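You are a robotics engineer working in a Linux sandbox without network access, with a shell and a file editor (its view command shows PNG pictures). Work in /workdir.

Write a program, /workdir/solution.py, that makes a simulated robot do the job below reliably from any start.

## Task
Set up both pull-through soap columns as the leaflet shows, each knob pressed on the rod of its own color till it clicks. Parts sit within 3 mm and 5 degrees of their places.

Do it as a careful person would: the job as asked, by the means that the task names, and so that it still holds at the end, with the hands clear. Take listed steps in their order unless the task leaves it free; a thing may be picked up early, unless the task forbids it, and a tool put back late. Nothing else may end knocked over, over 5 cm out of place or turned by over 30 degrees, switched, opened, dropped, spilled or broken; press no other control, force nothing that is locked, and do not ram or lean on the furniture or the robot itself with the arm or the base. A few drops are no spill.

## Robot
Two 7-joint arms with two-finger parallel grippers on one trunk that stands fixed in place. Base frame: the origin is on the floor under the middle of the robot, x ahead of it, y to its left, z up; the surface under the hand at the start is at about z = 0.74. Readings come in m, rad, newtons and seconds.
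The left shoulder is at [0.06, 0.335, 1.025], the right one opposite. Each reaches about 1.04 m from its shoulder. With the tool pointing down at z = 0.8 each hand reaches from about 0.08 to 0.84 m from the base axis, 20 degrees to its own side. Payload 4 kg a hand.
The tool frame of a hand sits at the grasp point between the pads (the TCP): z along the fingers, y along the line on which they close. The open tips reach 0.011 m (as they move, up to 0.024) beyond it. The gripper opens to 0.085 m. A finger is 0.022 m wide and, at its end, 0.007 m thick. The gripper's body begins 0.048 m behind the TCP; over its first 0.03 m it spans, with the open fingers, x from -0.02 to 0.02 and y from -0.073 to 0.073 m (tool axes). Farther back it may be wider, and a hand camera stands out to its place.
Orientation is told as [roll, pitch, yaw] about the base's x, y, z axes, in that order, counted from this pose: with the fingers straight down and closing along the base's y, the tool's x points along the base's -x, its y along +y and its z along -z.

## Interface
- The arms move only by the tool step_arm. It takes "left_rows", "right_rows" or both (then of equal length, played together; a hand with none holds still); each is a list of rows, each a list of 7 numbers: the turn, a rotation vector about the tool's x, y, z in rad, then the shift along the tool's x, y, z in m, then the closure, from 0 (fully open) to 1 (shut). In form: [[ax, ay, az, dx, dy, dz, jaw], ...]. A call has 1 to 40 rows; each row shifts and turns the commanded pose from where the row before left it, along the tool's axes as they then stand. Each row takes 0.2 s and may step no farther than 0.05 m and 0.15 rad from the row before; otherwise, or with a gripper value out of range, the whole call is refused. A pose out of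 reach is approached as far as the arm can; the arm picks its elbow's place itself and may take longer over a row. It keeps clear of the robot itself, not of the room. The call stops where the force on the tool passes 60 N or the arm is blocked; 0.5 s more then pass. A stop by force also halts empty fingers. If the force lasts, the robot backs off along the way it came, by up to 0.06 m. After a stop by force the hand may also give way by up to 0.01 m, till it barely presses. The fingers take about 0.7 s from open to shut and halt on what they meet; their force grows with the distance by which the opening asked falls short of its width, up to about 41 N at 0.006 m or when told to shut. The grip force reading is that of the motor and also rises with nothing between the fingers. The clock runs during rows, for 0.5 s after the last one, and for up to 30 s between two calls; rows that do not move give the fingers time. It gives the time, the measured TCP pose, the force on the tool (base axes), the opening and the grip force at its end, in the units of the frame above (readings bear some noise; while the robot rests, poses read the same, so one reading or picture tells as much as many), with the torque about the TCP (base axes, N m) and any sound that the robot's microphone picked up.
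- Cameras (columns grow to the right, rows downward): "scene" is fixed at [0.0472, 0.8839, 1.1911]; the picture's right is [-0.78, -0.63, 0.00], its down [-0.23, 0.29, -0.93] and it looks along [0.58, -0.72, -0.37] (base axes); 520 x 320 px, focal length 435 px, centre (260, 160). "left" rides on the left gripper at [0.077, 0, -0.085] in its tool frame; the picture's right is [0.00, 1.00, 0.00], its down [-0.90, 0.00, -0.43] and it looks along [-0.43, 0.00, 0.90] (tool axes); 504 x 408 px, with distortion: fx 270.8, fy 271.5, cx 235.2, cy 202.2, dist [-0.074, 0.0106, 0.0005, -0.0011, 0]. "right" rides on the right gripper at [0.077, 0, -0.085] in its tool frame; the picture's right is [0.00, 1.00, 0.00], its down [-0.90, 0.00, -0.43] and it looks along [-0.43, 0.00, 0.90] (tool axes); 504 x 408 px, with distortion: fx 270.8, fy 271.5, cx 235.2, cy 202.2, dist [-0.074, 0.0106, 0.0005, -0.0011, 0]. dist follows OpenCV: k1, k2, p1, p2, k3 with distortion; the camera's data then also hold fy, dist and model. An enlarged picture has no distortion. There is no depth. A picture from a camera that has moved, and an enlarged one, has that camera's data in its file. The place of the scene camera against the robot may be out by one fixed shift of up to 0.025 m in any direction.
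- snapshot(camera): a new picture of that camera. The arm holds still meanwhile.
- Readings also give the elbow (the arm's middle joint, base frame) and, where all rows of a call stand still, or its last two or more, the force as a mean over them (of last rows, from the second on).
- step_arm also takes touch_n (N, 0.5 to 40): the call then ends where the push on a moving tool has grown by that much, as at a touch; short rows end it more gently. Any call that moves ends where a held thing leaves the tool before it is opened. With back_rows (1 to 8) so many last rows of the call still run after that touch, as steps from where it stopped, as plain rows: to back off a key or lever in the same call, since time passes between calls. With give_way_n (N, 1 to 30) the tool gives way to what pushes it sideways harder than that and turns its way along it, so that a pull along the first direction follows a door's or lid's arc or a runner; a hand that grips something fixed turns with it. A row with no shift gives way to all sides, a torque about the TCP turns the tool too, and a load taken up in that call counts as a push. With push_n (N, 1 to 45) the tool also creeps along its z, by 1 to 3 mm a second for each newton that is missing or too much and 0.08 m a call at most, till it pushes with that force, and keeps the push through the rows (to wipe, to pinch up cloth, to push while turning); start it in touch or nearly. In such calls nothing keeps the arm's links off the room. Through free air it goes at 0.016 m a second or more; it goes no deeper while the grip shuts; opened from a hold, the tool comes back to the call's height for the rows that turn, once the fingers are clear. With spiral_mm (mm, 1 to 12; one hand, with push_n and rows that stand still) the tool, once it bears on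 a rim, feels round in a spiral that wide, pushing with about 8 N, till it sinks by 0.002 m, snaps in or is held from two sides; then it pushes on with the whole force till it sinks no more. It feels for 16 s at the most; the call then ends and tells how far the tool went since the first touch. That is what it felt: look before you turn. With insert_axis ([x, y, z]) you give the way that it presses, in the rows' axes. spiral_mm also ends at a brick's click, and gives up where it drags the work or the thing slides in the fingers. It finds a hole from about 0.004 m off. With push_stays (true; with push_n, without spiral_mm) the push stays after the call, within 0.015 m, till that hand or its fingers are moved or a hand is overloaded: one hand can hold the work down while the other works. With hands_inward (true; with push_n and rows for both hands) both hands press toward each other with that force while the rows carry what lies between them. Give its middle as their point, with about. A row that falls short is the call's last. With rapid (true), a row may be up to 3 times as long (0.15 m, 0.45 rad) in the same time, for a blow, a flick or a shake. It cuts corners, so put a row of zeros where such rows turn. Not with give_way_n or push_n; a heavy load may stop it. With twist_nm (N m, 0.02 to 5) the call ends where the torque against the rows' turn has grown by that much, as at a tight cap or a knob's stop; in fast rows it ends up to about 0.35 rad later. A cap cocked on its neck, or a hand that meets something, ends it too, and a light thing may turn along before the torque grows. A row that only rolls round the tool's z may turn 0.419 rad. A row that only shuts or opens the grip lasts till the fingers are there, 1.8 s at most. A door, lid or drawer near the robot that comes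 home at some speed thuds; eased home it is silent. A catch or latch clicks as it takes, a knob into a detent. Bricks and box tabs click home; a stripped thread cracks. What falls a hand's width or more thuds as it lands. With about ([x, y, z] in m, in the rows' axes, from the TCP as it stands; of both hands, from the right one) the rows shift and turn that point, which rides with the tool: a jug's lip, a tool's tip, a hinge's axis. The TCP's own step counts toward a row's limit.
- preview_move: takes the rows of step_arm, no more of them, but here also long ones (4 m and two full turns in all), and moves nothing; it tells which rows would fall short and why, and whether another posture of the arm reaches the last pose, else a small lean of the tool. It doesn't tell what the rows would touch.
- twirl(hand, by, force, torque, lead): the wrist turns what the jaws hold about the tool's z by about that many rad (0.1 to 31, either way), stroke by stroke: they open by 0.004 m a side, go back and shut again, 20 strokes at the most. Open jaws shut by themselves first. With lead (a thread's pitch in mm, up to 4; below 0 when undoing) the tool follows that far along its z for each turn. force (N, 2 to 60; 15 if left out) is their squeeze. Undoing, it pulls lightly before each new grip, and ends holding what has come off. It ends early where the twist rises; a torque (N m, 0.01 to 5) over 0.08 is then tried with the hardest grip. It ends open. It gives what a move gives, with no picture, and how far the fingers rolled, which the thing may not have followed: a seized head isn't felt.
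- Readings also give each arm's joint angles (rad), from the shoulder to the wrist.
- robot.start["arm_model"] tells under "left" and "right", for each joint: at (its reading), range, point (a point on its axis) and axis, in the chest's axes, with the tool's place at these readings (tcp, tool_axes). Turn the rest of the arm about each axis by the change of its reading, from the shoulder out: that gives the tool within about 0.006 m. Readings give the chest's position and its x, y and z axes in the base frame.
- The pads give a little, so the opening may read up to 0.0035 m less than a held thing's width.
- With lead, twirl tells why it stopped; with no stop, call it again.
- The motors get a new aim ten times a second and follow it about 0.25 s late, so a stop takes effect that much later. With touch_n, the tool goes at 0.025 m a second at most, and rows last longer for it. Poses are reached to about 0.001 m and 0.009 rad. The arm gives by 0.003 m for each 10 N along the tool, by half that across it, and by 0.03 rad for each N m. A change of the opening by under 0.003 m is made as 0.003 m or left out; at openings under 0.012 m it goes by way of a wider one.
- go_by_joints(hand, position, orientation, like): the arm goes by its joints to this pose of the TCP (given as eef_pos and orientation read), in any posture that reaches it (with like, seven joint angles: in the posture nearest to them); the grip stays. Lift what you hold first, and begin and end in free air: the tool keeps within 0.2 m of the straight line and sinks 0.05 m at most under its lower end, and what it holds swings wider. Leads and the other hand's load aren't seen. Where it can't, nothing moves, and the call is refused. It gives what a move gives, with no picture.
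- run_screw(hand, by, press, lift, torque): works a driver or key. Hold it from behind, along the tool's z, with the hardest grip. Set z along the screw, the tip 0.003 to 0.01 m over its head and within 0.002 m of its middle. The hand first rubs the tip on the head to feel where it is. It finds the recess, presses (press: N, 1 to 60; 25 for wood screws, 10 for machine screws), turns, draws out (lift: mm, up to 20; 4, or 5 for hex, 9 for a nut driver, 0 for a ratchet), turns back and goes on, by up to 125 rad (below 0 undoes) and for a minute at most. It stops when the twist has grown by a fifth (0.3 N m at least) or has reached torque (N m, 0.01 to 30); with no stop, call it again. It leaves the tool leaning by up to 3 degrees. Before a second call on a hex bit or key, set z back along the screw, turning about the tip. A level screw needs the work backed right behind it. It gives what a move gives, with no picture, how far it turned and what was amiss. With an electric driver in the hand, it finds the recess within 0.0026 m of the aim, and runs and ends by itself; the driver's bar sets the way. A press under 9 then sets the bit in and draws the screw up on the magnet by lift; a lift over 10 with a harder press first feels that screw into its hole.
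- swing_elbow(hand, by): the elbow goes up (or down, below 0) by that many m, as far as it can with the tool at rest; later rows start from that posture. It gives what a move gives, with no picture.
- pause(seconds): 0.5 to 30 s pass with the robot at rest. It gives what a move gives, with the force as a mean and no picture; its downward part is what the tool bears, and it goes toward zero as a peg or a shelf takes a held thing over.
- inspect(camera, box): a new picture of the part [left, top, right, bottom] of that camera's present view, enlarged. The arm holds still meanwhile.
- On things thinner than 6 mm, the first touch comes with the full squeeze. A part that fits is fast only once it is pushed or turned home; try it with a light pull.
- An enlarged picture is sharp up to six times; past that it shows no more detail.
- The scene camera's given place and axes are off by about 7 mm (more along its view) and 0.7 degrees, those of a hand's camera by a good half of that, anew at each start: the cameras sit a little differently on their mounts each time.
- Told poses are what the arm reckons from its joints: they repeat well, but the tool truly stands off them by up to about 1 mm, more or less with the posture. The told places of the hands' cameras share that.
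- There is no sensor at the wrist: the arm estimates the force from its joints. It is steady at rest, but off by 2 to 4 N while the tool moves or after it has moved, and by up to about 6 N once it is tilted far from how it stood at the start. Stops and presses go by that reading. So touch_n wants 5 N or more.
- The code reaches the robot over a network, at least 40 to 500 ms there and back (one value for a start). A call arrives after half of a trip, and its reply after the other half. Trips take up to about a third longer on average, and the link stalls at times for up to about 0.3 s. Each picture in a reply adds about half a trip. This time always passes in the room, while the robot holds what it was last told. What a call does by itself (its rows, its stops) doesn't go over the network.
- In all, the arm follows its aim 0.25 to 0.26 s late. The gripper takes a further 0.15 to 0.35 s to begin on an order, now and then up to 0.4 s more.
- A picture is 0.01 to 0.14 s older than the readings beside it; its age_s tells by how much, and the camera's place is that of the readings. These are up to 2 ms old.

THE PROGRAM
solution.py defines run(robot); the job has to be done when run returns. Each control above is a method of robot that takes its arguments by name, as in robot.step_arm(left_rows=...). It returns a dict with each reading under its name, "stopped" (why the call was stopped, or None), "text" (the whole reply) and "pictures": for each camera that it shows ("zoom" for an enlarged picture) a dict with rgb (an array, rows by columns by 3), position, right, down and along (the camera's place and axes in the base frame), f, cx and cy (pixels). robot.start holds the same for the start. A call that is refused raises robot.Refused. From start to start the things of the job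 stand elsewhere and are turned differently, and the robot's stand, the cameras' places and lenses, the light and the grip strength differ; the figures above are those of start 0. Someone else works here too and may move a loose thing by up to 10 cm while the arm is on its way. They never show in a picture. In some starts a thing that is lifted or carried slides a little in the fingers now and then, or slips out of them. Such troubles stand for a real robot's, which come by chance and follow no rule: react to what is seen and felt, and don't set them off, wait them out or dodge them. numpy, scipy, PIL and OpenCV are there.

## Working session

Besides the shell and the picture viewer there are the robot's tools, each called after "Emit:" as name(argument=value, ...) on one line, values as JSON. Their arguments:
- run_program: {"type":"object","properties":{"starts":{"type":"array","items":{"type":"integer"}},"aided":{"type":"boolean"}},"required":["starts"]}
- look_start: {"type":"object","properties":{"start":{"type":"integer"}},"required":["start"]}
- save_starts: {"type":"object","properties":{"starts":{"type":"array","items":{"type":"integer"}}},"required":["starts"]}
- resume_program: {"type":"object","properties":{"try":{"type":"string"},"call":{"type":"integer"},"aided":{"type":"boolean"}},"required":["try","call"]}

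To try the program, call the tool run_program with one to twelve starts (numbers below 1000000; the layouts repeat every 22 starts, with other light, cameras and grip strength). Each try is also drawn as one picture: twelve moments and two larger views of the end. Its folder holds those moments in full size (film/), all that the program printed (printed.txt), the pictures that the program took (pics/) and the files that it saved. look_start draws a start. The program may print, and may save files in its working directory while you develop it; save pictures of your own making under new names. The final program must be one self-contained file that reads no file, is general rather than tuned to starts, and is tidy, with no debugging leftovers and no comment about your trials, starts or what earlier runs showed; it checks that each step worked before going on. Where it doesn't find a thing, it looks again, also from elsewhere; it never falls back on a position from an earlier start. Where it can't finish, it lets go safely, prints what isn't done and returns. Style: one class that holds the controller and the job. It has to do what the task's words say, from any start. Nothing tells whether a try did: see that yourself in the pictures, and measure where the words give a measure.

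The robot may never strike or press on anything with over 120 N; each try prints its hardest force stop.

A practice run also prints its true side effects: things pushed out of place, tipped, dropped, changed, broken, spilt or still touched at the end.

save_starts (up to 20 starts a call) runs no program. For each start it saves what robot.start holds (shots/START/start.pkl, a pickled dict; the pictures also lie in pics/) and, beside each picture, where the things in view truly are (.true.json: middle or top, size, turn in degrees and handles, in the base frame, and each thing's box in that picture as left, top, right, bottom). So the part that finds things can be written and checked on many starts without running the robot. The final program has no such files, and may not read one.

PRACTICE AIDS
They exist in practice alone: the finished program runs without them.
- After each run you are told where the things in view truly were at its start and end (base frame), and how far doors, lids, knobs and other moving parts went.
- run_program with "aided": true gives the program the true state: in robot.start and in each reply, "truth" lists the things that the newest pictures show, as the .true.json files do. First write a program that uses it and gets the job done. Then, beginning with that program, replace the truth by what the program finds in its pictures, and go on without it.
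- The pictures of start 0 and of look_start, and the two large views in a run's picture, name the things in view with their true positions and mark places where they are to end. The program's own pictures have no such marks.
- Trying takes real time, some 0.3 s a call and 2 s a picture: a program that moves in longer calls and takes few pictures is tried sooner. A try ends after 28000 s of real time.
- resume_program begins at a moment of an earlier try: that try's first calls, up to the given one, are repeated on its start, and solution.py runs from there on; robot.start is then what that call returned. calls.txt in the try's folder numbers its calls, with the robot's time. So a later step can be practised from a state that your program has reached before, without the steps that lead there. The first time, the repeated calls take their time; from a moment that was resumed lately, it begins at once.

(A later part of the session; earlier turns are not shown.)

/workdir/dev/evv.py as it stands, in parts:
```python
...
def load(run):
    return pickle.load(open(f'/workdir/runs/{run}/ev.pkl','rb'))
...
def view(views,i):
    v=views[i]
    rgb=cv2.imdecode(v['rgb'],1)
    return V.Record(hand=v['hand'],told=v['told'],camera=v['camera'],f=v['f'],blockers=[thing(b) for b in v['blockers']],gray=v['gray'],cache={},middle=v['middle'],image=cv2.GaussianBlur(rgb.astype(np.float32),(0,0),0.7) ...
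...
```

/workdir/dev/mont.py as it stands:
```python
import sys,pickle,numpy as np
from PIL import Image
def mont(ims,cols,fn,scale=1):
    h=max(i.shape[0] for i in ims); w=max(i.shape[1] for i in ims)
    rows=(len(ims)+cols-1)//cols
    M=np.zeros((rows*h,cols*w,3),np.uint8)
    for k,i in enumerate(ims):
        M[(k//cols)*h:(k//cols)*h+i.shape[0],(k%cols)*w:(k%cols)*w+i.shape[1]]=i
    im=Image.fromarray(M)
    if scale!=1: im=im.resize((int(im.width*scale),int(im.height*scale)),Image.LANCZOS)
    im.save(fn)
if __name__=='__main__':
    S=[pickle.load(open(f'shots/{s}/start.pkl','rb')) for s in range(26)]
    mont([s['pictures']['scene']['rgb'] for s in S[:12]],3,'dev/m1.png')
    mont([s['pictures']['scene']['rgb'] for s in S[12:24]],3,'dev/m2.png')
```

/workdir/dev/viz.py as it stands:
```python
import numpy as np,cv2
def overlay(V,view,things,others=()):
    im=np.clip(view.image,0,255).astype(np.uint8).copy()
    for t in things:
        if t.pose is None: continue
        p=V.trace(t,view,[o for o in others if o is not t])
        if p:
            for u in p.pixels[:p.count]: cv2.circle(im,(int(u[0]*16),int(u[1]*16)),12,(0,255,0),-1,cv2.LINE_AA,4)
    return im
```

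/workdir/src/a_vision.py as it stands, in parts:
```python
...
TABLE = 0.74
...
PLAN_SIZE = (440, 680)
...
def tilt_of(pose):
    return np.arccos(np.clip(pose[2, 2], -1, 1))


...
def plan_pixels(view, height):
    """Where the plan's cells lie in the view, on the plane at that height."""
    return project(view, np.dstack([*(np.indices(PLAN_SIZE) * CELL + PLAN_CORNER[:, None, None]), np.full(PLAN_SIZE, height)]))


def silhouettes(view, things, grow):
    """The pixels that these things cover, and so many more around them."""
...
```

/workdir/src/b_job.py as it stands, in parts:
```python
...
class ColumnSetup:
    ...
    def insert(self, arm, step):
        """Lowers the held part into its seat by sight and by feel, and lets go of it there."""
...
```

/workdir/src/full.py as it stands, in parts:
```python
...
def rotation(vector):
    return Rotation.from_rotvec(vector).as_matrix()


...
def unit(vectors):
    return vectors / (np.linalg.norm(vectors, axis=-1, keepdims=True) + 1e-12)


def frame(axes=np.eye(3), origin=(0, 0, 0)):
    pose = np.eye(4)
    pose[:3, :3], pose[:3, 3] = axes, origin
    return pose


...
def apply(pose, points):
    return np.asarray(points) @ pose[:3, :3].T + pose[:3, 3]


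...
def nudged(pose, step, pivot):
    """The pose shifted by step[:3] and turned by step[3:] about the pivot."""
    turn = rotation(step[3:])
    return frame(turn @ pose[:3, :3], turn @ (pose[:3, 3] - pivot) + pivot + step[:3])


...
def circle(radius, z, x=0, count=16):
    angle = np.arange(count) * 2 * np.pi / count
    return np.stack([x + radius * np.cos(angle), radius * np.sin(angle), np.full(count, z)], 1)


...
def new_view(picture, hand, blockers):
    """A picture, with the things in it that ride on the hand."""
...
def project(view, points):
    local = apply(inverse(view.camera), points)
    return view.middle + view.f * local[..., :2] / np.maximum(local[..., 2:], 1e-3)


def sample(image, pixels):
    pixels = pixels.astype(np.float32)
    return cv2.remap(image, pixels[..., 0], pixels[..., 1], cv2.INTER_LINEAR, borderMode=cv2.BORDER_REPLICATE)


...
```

View /workdir/dev/m.png

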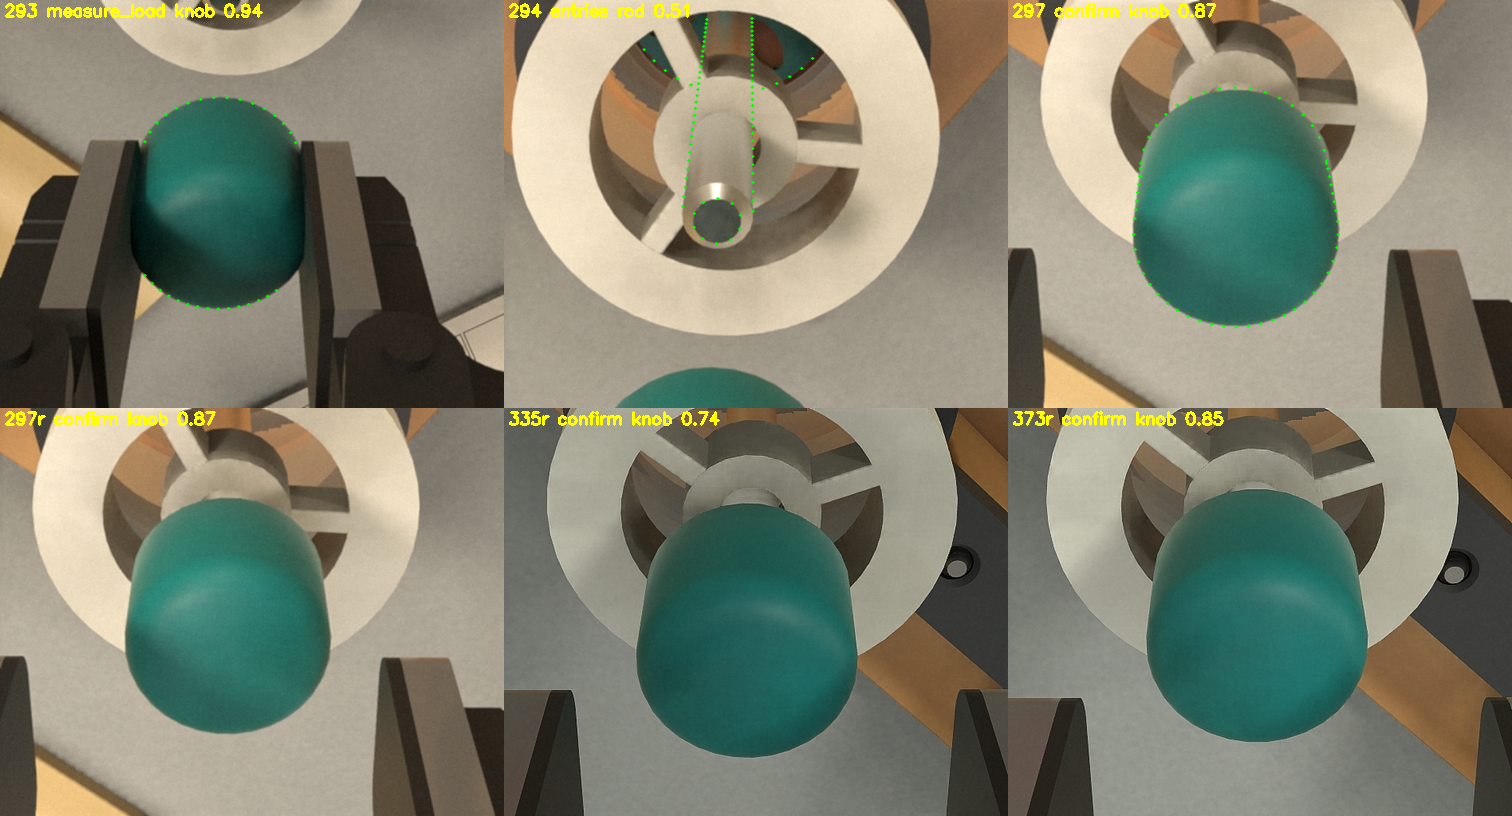

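```bash
cd /workdir
python - <<'E'
import pickle,sys,numpy as np
sys.path.insert(0,'dev')
from mont import mont
L=pickle.load(open('runs/006_start15/log.pkl','rb'))
ims=[]
for i,e in enumerate(L):
    if e[0]=='inspect':
        print(i,e[1],e[4] if len(e)>4 else '', round(e[3]['zoom']['f']))
        ims.append(e[3]['zoom']['rgb'])
mont(ims[:18],6,'dev/m.png',0.5)
E
```

```text
1 {'camera': 'right', 'box': [0, 0, 504, 408]}  243
3 {'camera': 'right', 'box': [193, 168, 277, 236]}  1620
4 {'camera': 'right', 'box': [298, 119, 382, 187]}  1544
6 {'camera': 'right', 'box': [193, 155, 277, 223]}  1618
7 {'camera': 'right', 'box': [305, 151, 389, 219]}  1549
9 {'camera': 'right', 'box': [193, 155, 277, 223]}  1618
10 {'camera': 'right', 'box': [306, 152, 389, 220]}  1566
12 {'camera': 'right', 'box': [192, 167, 276, 235]}  1620
13 {'camera': 'right', 'box': [124, 73, 208, 141]}  1548
16 {'camera': 'right', 'box': [60, 130, 410, 408]}  363
18 {'camera': 'right', 'box': [60, 130, 410, 408]}  363
20 {'camera': 'right', 'box': [60, 130, 410, 408]}  363
22 {'camera': 'right', 'box': [60, 130, 410, 408]}  363
24 {'camera': 'right', 'box': [60, 130, 410, 408]}  363
```

View /workdir/dev/m.png

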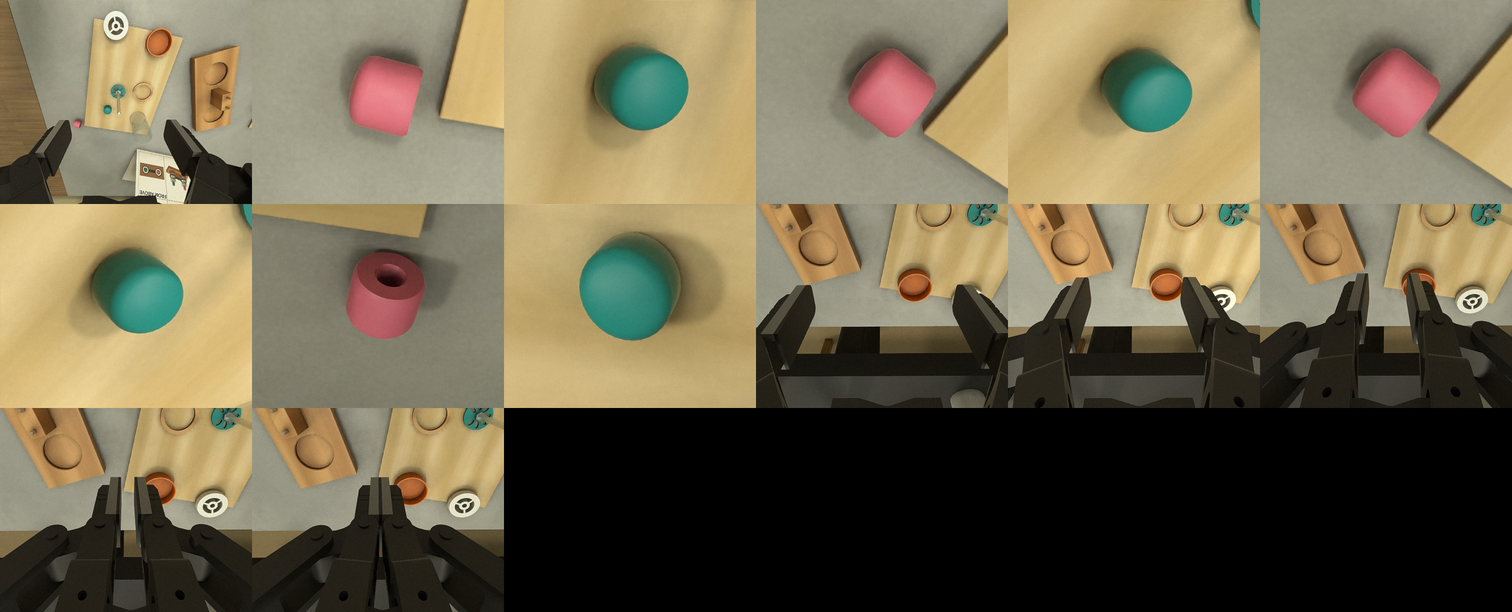

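```bash
cd /workdir && cat > dev/k1.py <<'E'
import pickle,sys,numpy as np,cv2
sys.path[:0]=['src','dev']
import full as V
from mont import mont
from scipy.optimize import least_squares
L=pickle.load(open('runs/006_start15/log.pkl','rb'))
def contour(rgb,col):
    im=cv2.GaussianBlur(rgb.astype(np.float32),(0,0),0.8)+3
    w=np.log(im[...,0]/im[...,1])
    if col=='pink': m=(w>0.3)&(np.log(im[...,1]/im[...,2])<0.08)
    else: m=w<-0.3
    cs=cv2.findContours(m.astype(np.uint8),cv2.RETR_EXTERNAL,cv2.CHAIN_APPROX_NONE)[0]
    c=max(cs,key=cv2.contourArea)[:,0].astype(float)
    ctr=c.mean(0); n=V.unit(c-ctr); 
    # subpixel by gradient
    st=np.arange(-4,4.01,0.25); prof=V.sample(im,c[:,None]+n[:,None]*st[:,None]); g=np.linalg.norm(prof[:,4:]-prof[:,:-4],axis=2)
    return (c+n*st[2:-2][g.argmax(1)][:,None])[::4]
data=[]
for i,col in ((3,'pink'),(6,'pink'),(9,'pink'),(12,'pink'),(4,'teal'),(7,'teal'),(10,'teal'),(13,'teal')):
    p=L[i][3]['zoom']; v=V.new_view(p,'right',[]); data.append((v,contour(p['rgb'],col),col,p['rgb']))
def prof(q):
    z0,r1,z1,r2,z2,r3,z3=q
    return np.array([(12.5,0),(12.5,z0),(r1,z1),(r2,z2),(r3,z3),(0,22)])
def cloud(pr): return np.vstack([V.circle(r,z,count=96) for r,z in pr])*1e-3
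def res_view(v,c,pose,cl):
    px=V.project(v,V.apply(pose,cl)); 
    from scipy.spatial import ConvexHull
    eq=ConvexHull(px).equations
    return (c@eq[:,:2].T+eq[:,2]).max(1)
import json
T={t['name']:t for f in ('scene','right','left') for t in (lambda j: j if isinstance(j,list) else j.get('things',j))(json.load(open(f'shots/15/pics/000_{f}.true.json')))}
print({k:v for k,v in T.items() if 'knob' in k})
init=[]
for v,c,col,_ in data:
    ray=v.camera[:3,:3]@np.r_[(c.mean(0)-v.middle)/v.f,1]; z=0.7525 if col=='pink' else .757
    ctr=v.camera[:3,3]+ray*(z-v.camera[2,3])/ray[2]
    best=None
    for ax in ([V.rotation(V.UP*a)@V.rotation([0,np.pi/2,0]) for a in np.arange(0,6.28,.5)] if col=='pink' else [np.eye(3)]):
        p0=V.frame(ax,ctr-ax[:,2]*.011); cl=cloud(prof([16,12,18,10.5,20,6,21.5]))
        r=least_squares(lambda x:np.r_[res_view(v,c,V.nudged(p0,x*[1e-3,1e-3,1e-3,.05,.05,.05],ctr),cl),x*[.01,.01,.1,1,1,.1]],np.zeros(6),max_nfev=12)
        if best is None or r.cost<best[0]: best=(r.cost,V.nudged(p0,r.x*[1e-3,1e-3,1e-3,.05,.05,.05],ctr),ctr)
    init.append(best[1:]); print(col,round(best[0]),best[1][:3,2].round(2))
def res(x):
    cl=cloud(prof(x[:7])); out=[]
    for k,(v,c,col,_) in enumerate(data):
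        d=x[7+6*k:13+6*k]; pose=V.nudged(init[k][0],d*[1e-3,1e-3,1e-3,.05,.05,.05],init[k][1])
        out+=[res_view(v,c,pose,cl),d*.02,[300*(pose[2,2] if col=='pink' else pose[0,2]),300*(0 if col=='pink' else pose[1,2])]]
    return np.hstack(out)
r=least_squares(res,np.r_[16,12,18,10.5,20,6,21.5,np.zeros(48)],loss='soft_l1',max_nfev=40)
print(prof(r.x[:7]).round(2),np.sqrt((r.fun**2).mean()), r.x[7:].reshape(-1,6)[:,2].round(1))
ims=[]
for k,(v,c,col,rgb) in enumerate(data[:2]):
    pose=V.nudged(init[k][0],r.x[7+6*k:13+6*k]*[1e-3,1e-3,1e-3,.05,.05,.05],init[k][1]); im=cv2.resize(rgb[90:320,150:390],None,fx=3,fy=3,interpolation=cv2.INTER_CUBIC)
    h=cv2.convexHull((((V.project(v,V.apply(pose,cloud(prof(r.x[:7]))))-[150,90]+.5)*3-.5)*16).astype(np.int32)); cv2.polylines(im,[h],True,(0,255,0),1,cv2.LINE_AA,4); ims.append(im)
mont(ims,2,'dev/m.png')
E
OMP_NUM_THREADS=1 python dev/k1.py
```

```text
{'pink knob': {'name': 'pink knob', 'centre': [0.687, -0.386, 0.752], 'size': [0.025, 0.025, 0.022], 'yaw': -22.0, 'tilt': 98, 'foot_top_z': [0.733, 0.771]}, 'teal knob': {'name': 'teal knob', 'centre': [0.632, -0.284, 0.757], 'size': [0.025, 0.025, 0.022], 'yaw': -180.0, 'tilt': 0, 'foot_top_z': [0.746, 0.768]}}
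pink 33 [-0.18 -0.96 -0.2 ]
pink 95 [-0.22 -0.97 -0.13]
pink 63 [-0.22 -0.97 -0.13]
pink 47 [-0.18 -0.95 -0.25]
teal 359 [-0.1  -0.24  0.97]
teal 365 [-0.07 -0.27  0.96]
teal 291 [-0.07 -0.29  0.95]
teal 638 [0.15 0.2  0.97]
[[12.5   0.  ]
 [12.5  15.91]
 [11.36 18.42]
 [10.67 18.92]
 [ 5.87 20.6 ]
 [ 0.   22.  ]] 5.45047937079851 [ 0.9  0.7  0.6  1.8 -0.6 -1.1 -1.5  0.2]
```

View /workdir/dev/m.png

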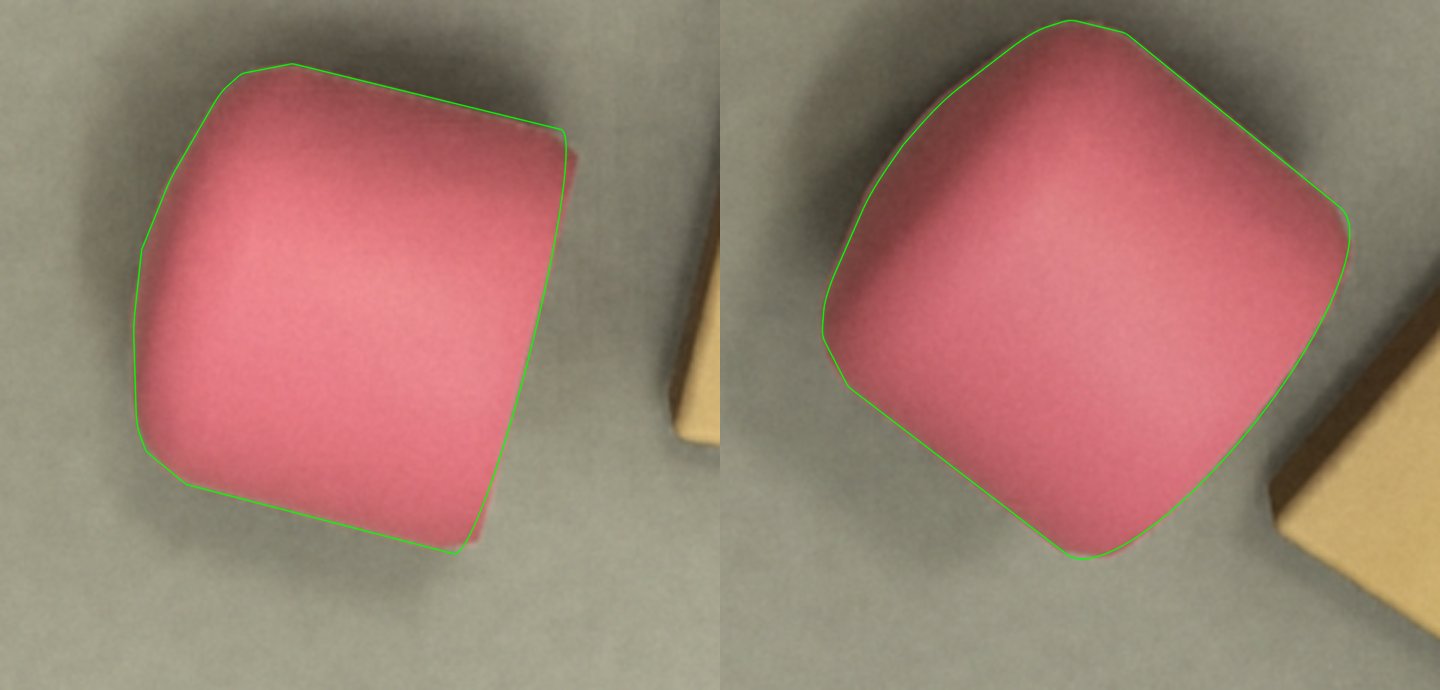

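```bash
cd /workdir && python - <<'E'
s=open('dev/k1.py').read()
s=s.replace("""    z0,r1,z1,r2,z2,r3,z3=q
    return np.array([(12.5,0),(12.5,z0),(r1,z1),(r2,z2),(r3,z3),(0,22)])""","""    return np.array([(q[0],0),(q[1],q[2]),(q[3],q[4]),(q[5],q[6]),(q[7],q[8]),(0,q[9])])""")
s=s.replace("[16,12,18,10.5,20,6,21.5]","Q0").replace("def cloud","Q0=[11.3,12.2,1.8,12.5,16,11,19,6,21,22]\ndef cloud")
s=s.replace("np.r_[16,12,18,10.5,20,6,21.5,np.zeros(48)]","np.r_[Q0,np.zeros(48)]").replace("[:7]","[:10]").replace("7+6*k:13+6*k","10+6*k:16+6*k").replace("r.x[7:]","r.x[10:]")
s=s.replace("[300*(pose[2,2] if col=='pink' else pose[0,2]),","[100*(pose[2,2]+.139 if col=='pink' else pose[0,2]),100*(max(x[1],x[3])-12.5),")
s=s.replace("max_nfev=40","max_nfev=60")
s=s.replace("ims=[]\n","ims=[]\nprint([round(float(np.sqrt((res_view(v,c,V.nudged(init[k][0],r.x[10+6*k:16+6*k]*[1e-3,1e-3,1e-3,.05,.05,.05],init[k][1]),cloud(prof(r.x[:10])))**2).mean())),2) for k,(v,c,_,_) in enumerate(data)])\n")
s=s.replace("enumerate(data[:2])","[(k,data[k]) for k in (0,4)]")
open('dev/k1.py','w').write(s)
E
OMP_NUM_THREADS=1 python dev/k1.py | tail -8
```

```text
teal 585 [0.12 0.18 0.98]
[[11.01  0.  ]
 [11.69  2.14]
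 [12.5  15.99]
 [10.26 19.69]
 [ 4.51 21.46]
 [ 0.   21.98]] 2.3195341412239743 [ 4.5  4.8  4.8  4.3  0.  -1.7 -1.7  0.7]
[1.0, 1.28, 1.14, 1.0, 2.22, 2.13, 1.89, 2.7]
```

View /workdir/dev/m.png

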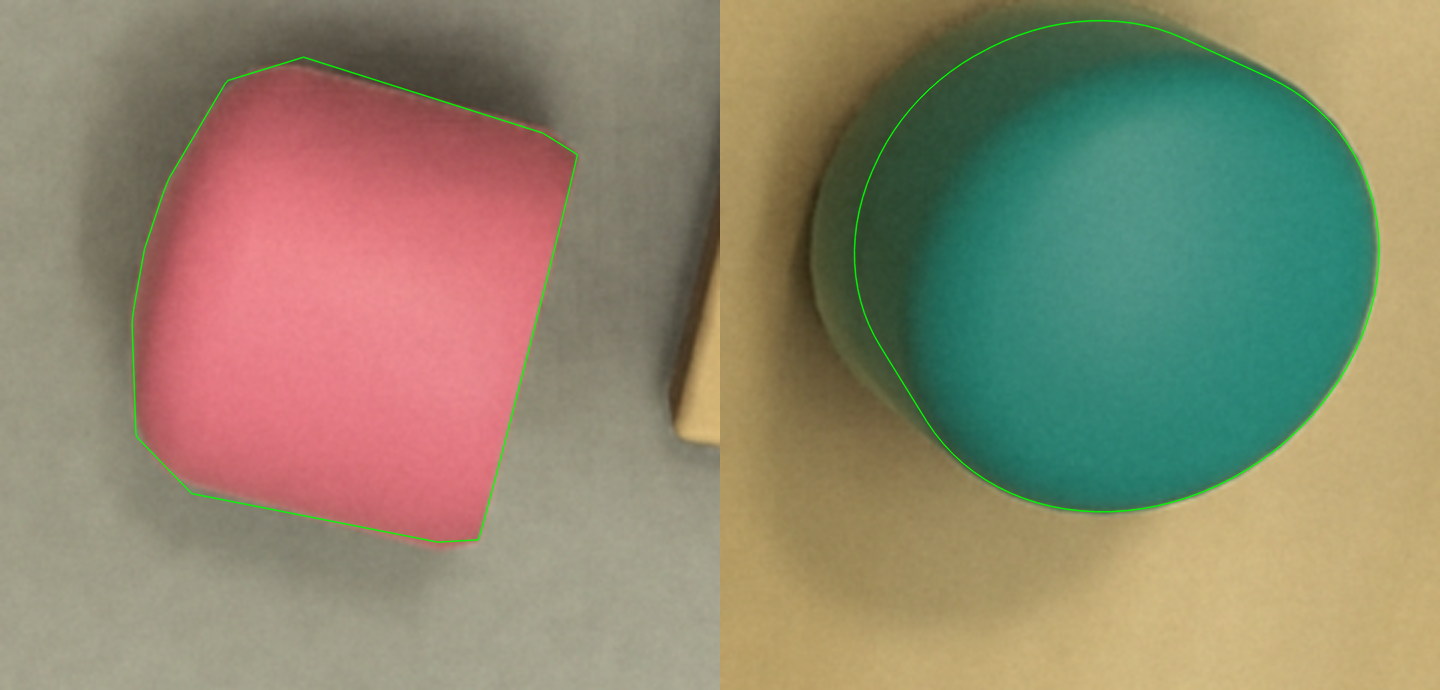

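```bash
cd /workdir && python - <<'E'
s=open('dev/k1.py').read()
s=s.replace(",(4,'teal'),(7,'teal'),(10,'teal'),(13,'teal')):",",):")
s=s.replace("def prof(q)","""import evv
ev,vs=evv.load('010_start0')
for i in (297,335,373):
    v=evv.view(vs,ev[i]['views'][0]); data.append((v,contour(v.rgb,'teal'),'teal',v.rgb))
def prof(q)""")
s=s.replace("else .757","else .888").replace("np.zeros(48)","np.zeros(42)").replace("100*(pose[2,2]+.139","10*(pose[2,2]+.139").replace("rgb[90:320,150:390],None,fx=3,fy=3","rgb[70:340,110:390],None,fx=2.5,fy=2.5").replace("-[150,90]+.5)*3","-[110,70]+.5)*2.5")
s=s.replace("[10*(pose[2,2]+.139 if col=='pink' else pose[0,2])","[(10*(pose[2,2]+.139) if col=='pink' else 300*pose[0,2])")
s=s.replace("r.x[10:].reshape(-1,6)[:,2].round(1))","[(V.nudged(init[k][0],r.x[10+6*k:16+6*k]*[1e-3,1e-3,1e-3,.05,.05,.05],init[k][1])[2,2:]).round(4).tolist() for k in range(7)])")
open('dev/k1.py','w').write(s)
E
OMP_NUM_THREADS=1 python dev/k1.py | tail -8
```

```text
teal 260 [0.07 0.02 1.  ]
[[11.89  0.  ]
 [12.44  4.36]
 [12.5  16.49]
 [11.82 18.38]
 [ 9.89 20.22]
 [ 0.   22.69]] 1.1943198782267317 [[-0.1897, 0.7635], [-0.1261, 0.7619], [-0.1278, 0.7618], [0.1861, 0.7563], [0.9998, 0.8764], [0.9996, 0.8774], [0.9996, 0.8775]]
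[0.66, 1.18, 0.86, 0.56, 1.78, 1.15, 1.12]
```

View /workdir/dev/m.png

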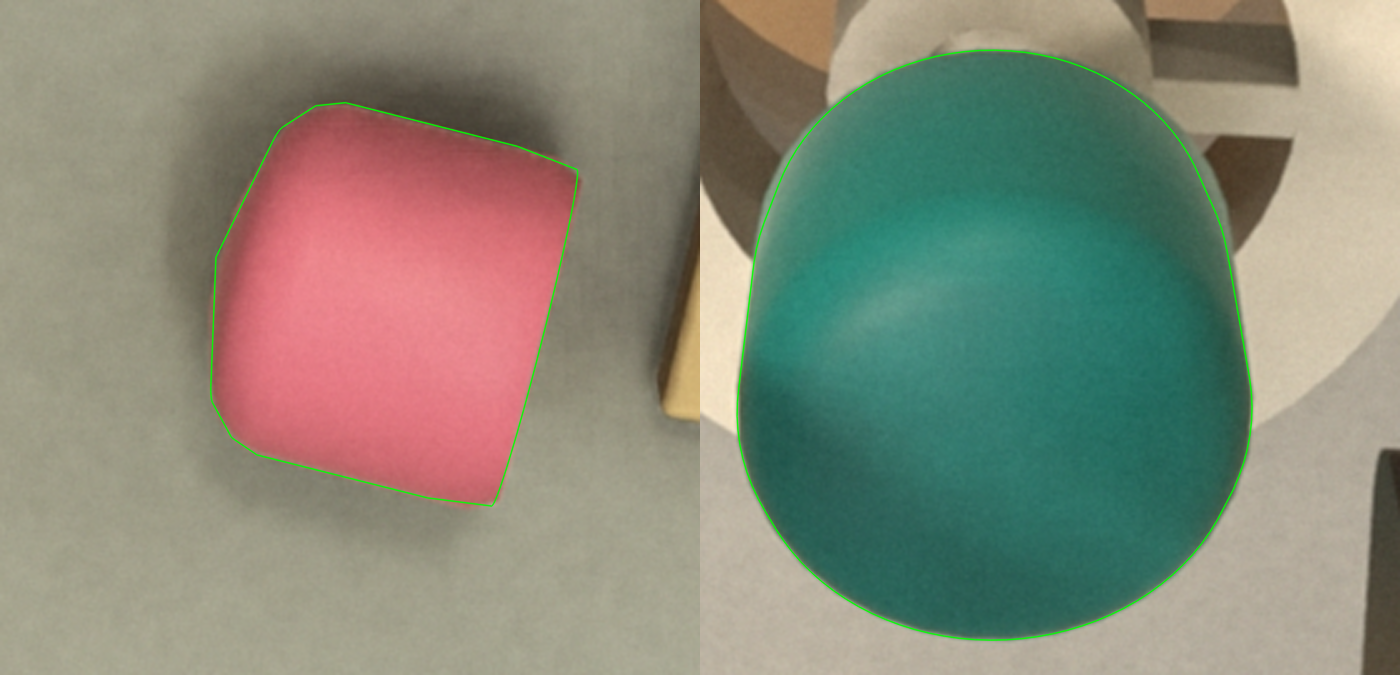

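```bash
cd /workdir && python - <<'E'
import sys; sys.path[:0]=['src','dev']
import evv,numpy as np,full as V
ev,vs=evv.load('010_start0')
for i in list(range(58,73))+list(range(171,176)):
    e=ev[i]; print(i,e['start']['kind'],f"{e['match']:.2f} {e['evidence']:.0f}",(e['start']['pose'][:3,3]*1e3).round(),(e['pose'][:3,3]*1e3).round(),round(np.degrees(V.tilt_of(e['pose']))),e['views'])
E
```

```text
58 tube 0.58 141 [626. 266. 744.] [627. 265. 744.] 1 [8, 6, 1]
59 tube 0.49 99 [ 662. -130.  744.] [ 661. -129.  747.] 0 [18, 21, 22]
60 tube 0.75 56 [ 192. -408.  744.] [ 162. -432.  753.] 25 [22]
61 tube 0.23 -22 [ 350. -398.  744.] [ 359. -382.  749.] 10 [23, 14]
62 tube 0.55 15 [194. 406. 744.] [163. 427. 753.] 26 [10]
63 tube 0.49 99 [ 662. -130.  744.] [ 661. -129.  747.] 0 [18, 21, 22]
64 tube 0.75 56 [ 192. -408.  744.] [ 162. -432.  753.] 25 [22]
65 tube 0.23 -22 [ 350. -398.  744.] [ 359. -382.  749.] 10 [23, 14]
66 tube 0.55 15 [194. 406. 744.] [163. 427. 753.] 26 [10]
67 tube 0.24 -16 [348. 508. 744.] [353. 504. 745.] 3 [12, 1, 7]
68 tube 0.40 37 [331. -80. 773.] [331. -76. 773.] 92 [2, 15, 22]
69 tube 0.60 61 [329. 354. 773.] [329. 352. 762.] 87 [12, 3]
70 tube 0.73 115 [331. -14. 773.] [330. -14. 766.] 88 [15, 2]
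71 tube 0.62 62 [329. 326. 773.] [329. 330. 763.] 87 [12, 3]
72 tube 0.46 67 [331. -54. 773.] [332. -55. 776.] 93 [2, 15, 22]
171 tube 0.46 56 [ 808. -443.  773.] [ 806. -446.  746.] 79 [89, 92, 86]
172 tube 0.18 -40 [358. 579. 773.] [355. 575. 751.] 79 [82, 71, 77]
173 tube 0.36 15 [335. -42. 773.] [336. -39. 780.] 97 [85, 71]
174 tube 0.94 70 [ 335. -198.  773.] [ 333. -199.  758.] 83 [84]
175 tube 0.49 50 [ 844. -443.  773.] [ 847. -445.  754.] 79 [89, 92, 83]
```

```bash
cd /workdir && python dev/evv.py 010_start0 59 70 60 c3
```

```text
(no output)
```

View /workdir/dev/m.png

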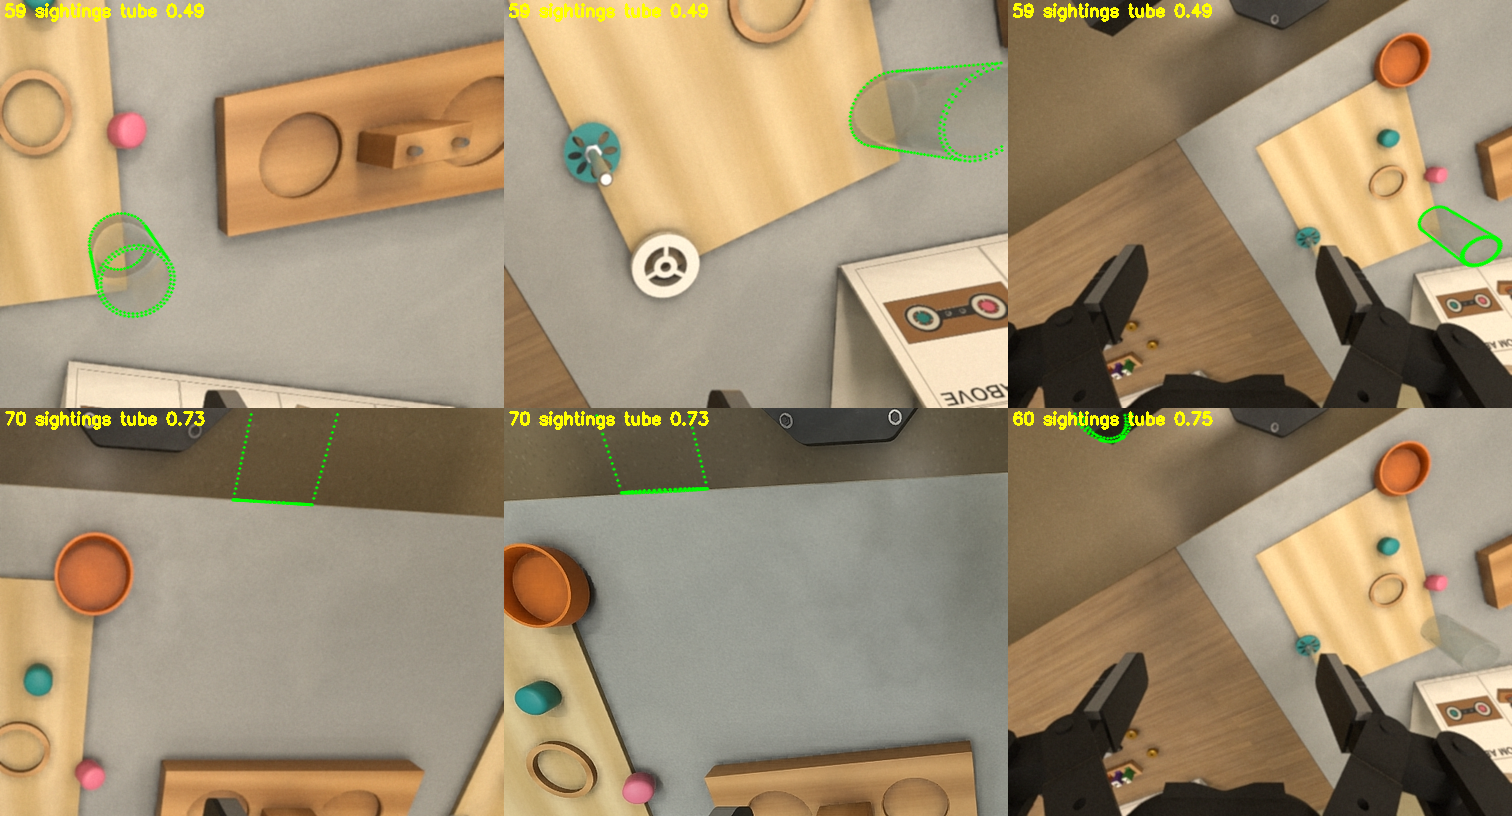

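```bash
cd /workdir && cat dev/data.py dev/t4.py dev/t6.py; wc -l dev/mock.py; ls /tmp/w*.pkl | wc -l
```

```text
import pickle,json,glob,numpy as np,cv2
def truth(n):
    T={}
    for c in ('scene','left','right'):
        for t in json.load(open(f'/workdir/shots/{n}/pics/000_{c}.true.json'))['things']:
            T[(t['name'],tuple(t['centre']))]=t
    return list(T.values())
def survey(n):
    "12 pictures: left x3, right x3, left x3, right x3"
    if n<=10:
        L=pickle.load(open(f'/workdir/runs/008_start{n}/log.pkl','rb'))
        return [l[3]['zoom'] for l in L if l[4]=='survey']
    out=[]
    for f in sorted(glob.glob(f'/workdir/runs/009_start{n}/pics/*_zoom.png')):
        im=cv2.imread(f)[...,::-1].copy()
        if im.shape[0]<330: continue
        j=json.load(open(f[:-4]+'.json')); j['rgb']=im; out.append(j)
    return out
def calib(n):
    L=pickle.load(open(f'/workdir/runs/008_start{n}/log.pkl','rb'))
    return [l[3]['zoom'] for l in L if l[4]=='calib']
import sys,time; sys.path[:0]=['dev','src']
from data import *; from mont import mont
import a_vision as V
from a_vision import *
from viz import overlay
CAM=frame(Rotation.from_matrix(np.array([[0,1,0],[-.903,0,-.43],[-.43,0,.903]]).T).as_matrix(),[.077,0,-.085])
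def mk(p,h):
    v=new_view(p,h,[]); v.blockers=[new_thing('hand',None,v.told@inverse(CAM),model(finger_solids(.085)))]; return v
def tr(n,name): return [t for t in truth(n) if name in t['name']]
def pick(q,views,others,k=4):
    out=[]
    for a in sorted(traces(q,views,others),key=lambda a:-a.share*a.scale**.5):
        if all(np.linalg.norm(a.view.camera[:3,3]-b.camera[:3,3])>.01 for b in out): out.append(a.view)
    return out[:k]
def cands(kind,col,views,others,count,doubt,ways=('upright',),sub=None):
    t=new_thing(kind,col); out=[]; U=[unexplained(v,others) for v in views]
    for w in ways:
        for p in candidates(t,attitudes(kind,w),U,count):
            q=moved(t,p); out.append(fit(q,pick(q,U,others,3),others,doubt))
    return sorted(out,key=lambda a:-a.evidence)
def world(n,verbose=True):
    t0=time.time(); P=survey(n); H={'left':[mk(p,'left') for p in P[:3]+P[6:9]],'right':[mk(p,'right') for p in P[3:6]+P[9:]]}
    for h in H:
        g=table_gray(H[h])
        for v in H[h]: v.gray=g
    views=H['left']+H['right']; wide=[v for v in views if v.f<300]
    lf=cands('leaflet','white',wide,[],2,(.012,.003,.005,.06))[0]
    st=cands('stand','brown',wide,[lf],2,(.006,.004,.005,.06))[0]; t1=time.time()
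    msg=f'{n} '
    for h in H:
        C=[mk(p,h) for p in (calib(n)[:4] if h=='left' else calib(n)[4:])] if n<=10 else []
        for v in C: v.gray=H[h][0].gray
        S=[]
        for v in C+H[h]:
            f=fit(st,[v],[],(.007,.007,.01,.05)); p=trace(f,v,[])
            if p and f.match>.5 and p.count>120: S.append((f,p))
        m,st.pose=mount_correction(st,S)
        for v in H[h]: v.camera=v.told@m
        if verbose>1: print(h,len(S),np.round([f.match for f,_ in S],2),(m[:3,3]*1e3).round(1),(rotation_vector(m[:3,:3])*1e3).round(1))
    t2=time.time()
    lf=fit(lf,wide,[],(.008,.002,.005,.03)); W=[lf,st]
    spec=[('board','tan',2,'board'),('cup','orange',2,'cup'),('yoke','black',1,'yoke'),('guide','white',2,'guide'),('rod','pink',1,'pink disc'),('rod','teal',1,'teal disc'),('knob','pink',1,'pink knob'),('knob','teal',1,'teal knob'),('ring','brown',2,None),('tube',None,2,'tube')]
    def err(t,name):
        e=[np.linalg.norm(centre_of(t)-q['centre']) for q in tr(n,name)]
        return f'{min(e)*1e3:.0f}' if e else '?'
    msg+=f'leaf {lf.match:.2f}/{err(lf,"leaflet")} stand {st.match:.2f}/{err(st,"stand")} '
    for kind,col,k,name in spec:
        d={'board':(.008,.0003,.001,.05),'ring':(.003,.0005,.001,.01)}.get(kind,(.004,.003,.13,.06))
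        c=cands(kind,col,wide if kind=='board' else views,W,k+(3 if kind=='tube' else 1),d); got=[]
        for q in c:
            if all(gap(q,g)>.04 for g in got): got.append(q)
        W+=got[:k]; msg+=f'{kind[:2]} '+' '.join(f'{q.match:.2f}'+(f'/{err(q,name)}' if name else '') for q in got[:k])+(f' ({got[k].match:.2f}) ' if len(got)>k else ' ')
    print(msg,f'{t1-t0:.0f}+{t2-t1:.0f}+{time.time()-t2:.0f}s',flush=True)
    return W,views
if __name__=='__main__':
    A=list(map(int,sys.argv[1:]))
    for n in A: W,views=world(n,2 if len(A)==1 else 1)
    if len(A)==1: mont([overlay(V,views[i],W,W) for i in (3,4,5,9,10,11)],3,'dev/m.png')
from t4 import *
import pickle
for n in map(int,sys.argv[1:]):
    W,views=world(n,1)
    for v in views: v.cache={}; v.image=v.image.astype(np.float16)
    pickle.dump((W,views),open(f'/tmp/w{n}.pkl','wb'))
46 dev/mock.py
22
```

```bash
cd /workdir && cat dev/mock.py; du -sh runs; df -h /workdir | tail -1
```

```text
import sys,time,pickle; sys.path[:0]=['/workdir/dev','/workdir/src']
import full as S
from full import *
from data import truth
class Mock:
    class Refused(Exception): pass
    def __init__(s,n):
        s.start=pickle.load(open(f'/workdir/shots/{n}/start.pkl','rb')); s.r=dict(s.start); s.job=None; s.t=0; s.floor=None
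    def step_arm(s,touch_n=None,**k):
        (key,rows),=k.items(); h=key[:-5]; arm=[a for a in s.job.arms if a.name==h][0]; T=s.job.tool(arm); assert 0<len(rows)<=40,len(rows)
        for r in rows:
            assert np.linalg.norm(r[:3])<=.15 and np.linalg.norm(r[3:6])<=.05 and 0<=r[6]<=1,r
            T=T@frame(rotation(r[:3]),r[3:6]); s.worst=max(getattr(s,'worst',0),np.linalg.norm(apply(T,-.309*UP)-arm.shoulder))
        s.t+=.2*len(rows)+.6
        roll=arm.side*(tool_state(arm,T)[5]-bearing(arm,apply(T,-.309*UP)))
        w=.085*(1-rows[-1][6])
        if w==0: w=s.width
        s.r.update({h+'_eef_pos':T[:3,3],h+'_orientation':Rotation.from_matrix(T[:3,:3]@DOWN).as_euler('xyz'),h+'_width':w,h+'_joint angles':[0]*6+[2.9-roll],'stopped':None,'text':'click'})
        return s.r
    def preview_move(s,**k):
        (key,rows),=k.items(); assert 0<len(rows)<=40,len(rows); return {'text':'every row is in reach'}
    def pause(s,**k): return s.r
class J(ColumnSetup):
    def look(s,*a,**k): return None
    def locate(s,*a): pass
    def locate_stand(s,*a): pass
    def measure_load(s,*a): pass
    def entries(s,arm,step): return [apply(s.stand.pose,[step.pocket*POCKET,0,h*MM]) for h,_ in HANDLING[step.kind].entries]
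    def confirm(s,arm,step): step.part.pose=s.seat(step); step.done=True
    def fetch(s,part,step):
        s.robot.width=HANDLING[part.kind].width*MM; a=super().fetch(part,step); p=s.last
        s.msg+=f" {part.kind[0]}{a.name[0].upper()}{np.degrees(tilt_of(p.hold@frame(DOWN))):.0f}{'' if p.goal.step else '*'}/{p.cost:.1f}"; return a
    def plan(s,*a): s.last=super().plan(*a); return s.last
def load(n):
    r=Mock(n); j=J(r); r.job=j; j.msg=f'{n}'; j.surveys=1
    W,_=pickle.load(open(f'/tmp/w{n}.pkl','rb'))
    for w in W:
        t=[t for t in j.things if t.kind==w.kind and t.pose is None and (t.colour==w.colour)]
        if not t: continue
        if n==11 and w.kind=='tube' and w.match<.3: w.pose=frame(origin=np.array([q for q in truth(n) if 'tube' in q['name'] and q['centre'][1]<0][0]['centre'])-[0,0,.045])
        if w.kind=='knob' and w.colour=='pink' and n in(15,16): w.pose=frame(rotation(UP*(1.5 if n==15 else -.3))@rotation([0,1.66,0])); w.pose[:3,3]=np.array([q for q in truth(n) if 'pink knob' in q['name']][0]['centre'])-w.pose[:3,2]*.011
        j.adopt(t[0],w)
    return r,j
if __name__=='__main__':
  for n in map(int,sys.argv[1:]):
    r,j=load(n); t=time.time(); j.run(); print(j.msg,f'sim {r.t:.0f} cpu {time.time()-t:.0f} reach {r.worst:.3f}',flush=True)
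549M	runs
/dev/vda        252G  2.3G   79G   3% /
```

```bash
cd /workdir && cat > dev/t7.py <<'E'
from t4 import *
import pickle
ims=[]
for n in range(0,22,2):
    W,views=pickle.load(open(f'/tmp/w{n}.pkl','rb'))
    acc=np.zeros((*PLAN_SIZE,3)); cnt=np.zeros(PLAN_SIZE)+1e-6; g=np.zeros(PLAN_SIZE)
    for v in views:
        v.image=v.image.astype(np.float32)
        px=plan_pixels(v,TABLE); ok=((px>2)&(px<np.array(v.image.shape[1::-1])-3)).all(2)&(sample((~silhouettes(v,v.blockers,5)).astype(np.float32),px)>.5)
        acc+=sample(v.image,px)*ok[...,None]; cnt+=ok
    ims.append((acc/cnt[...,None]).astype(np.uint8)[::-1,::-1])
mont(ims,4,'dev/m.png',0.55)
E
OMP_NUM_THREADS=1 python dev/t7.py
```

```text
(no output)
```

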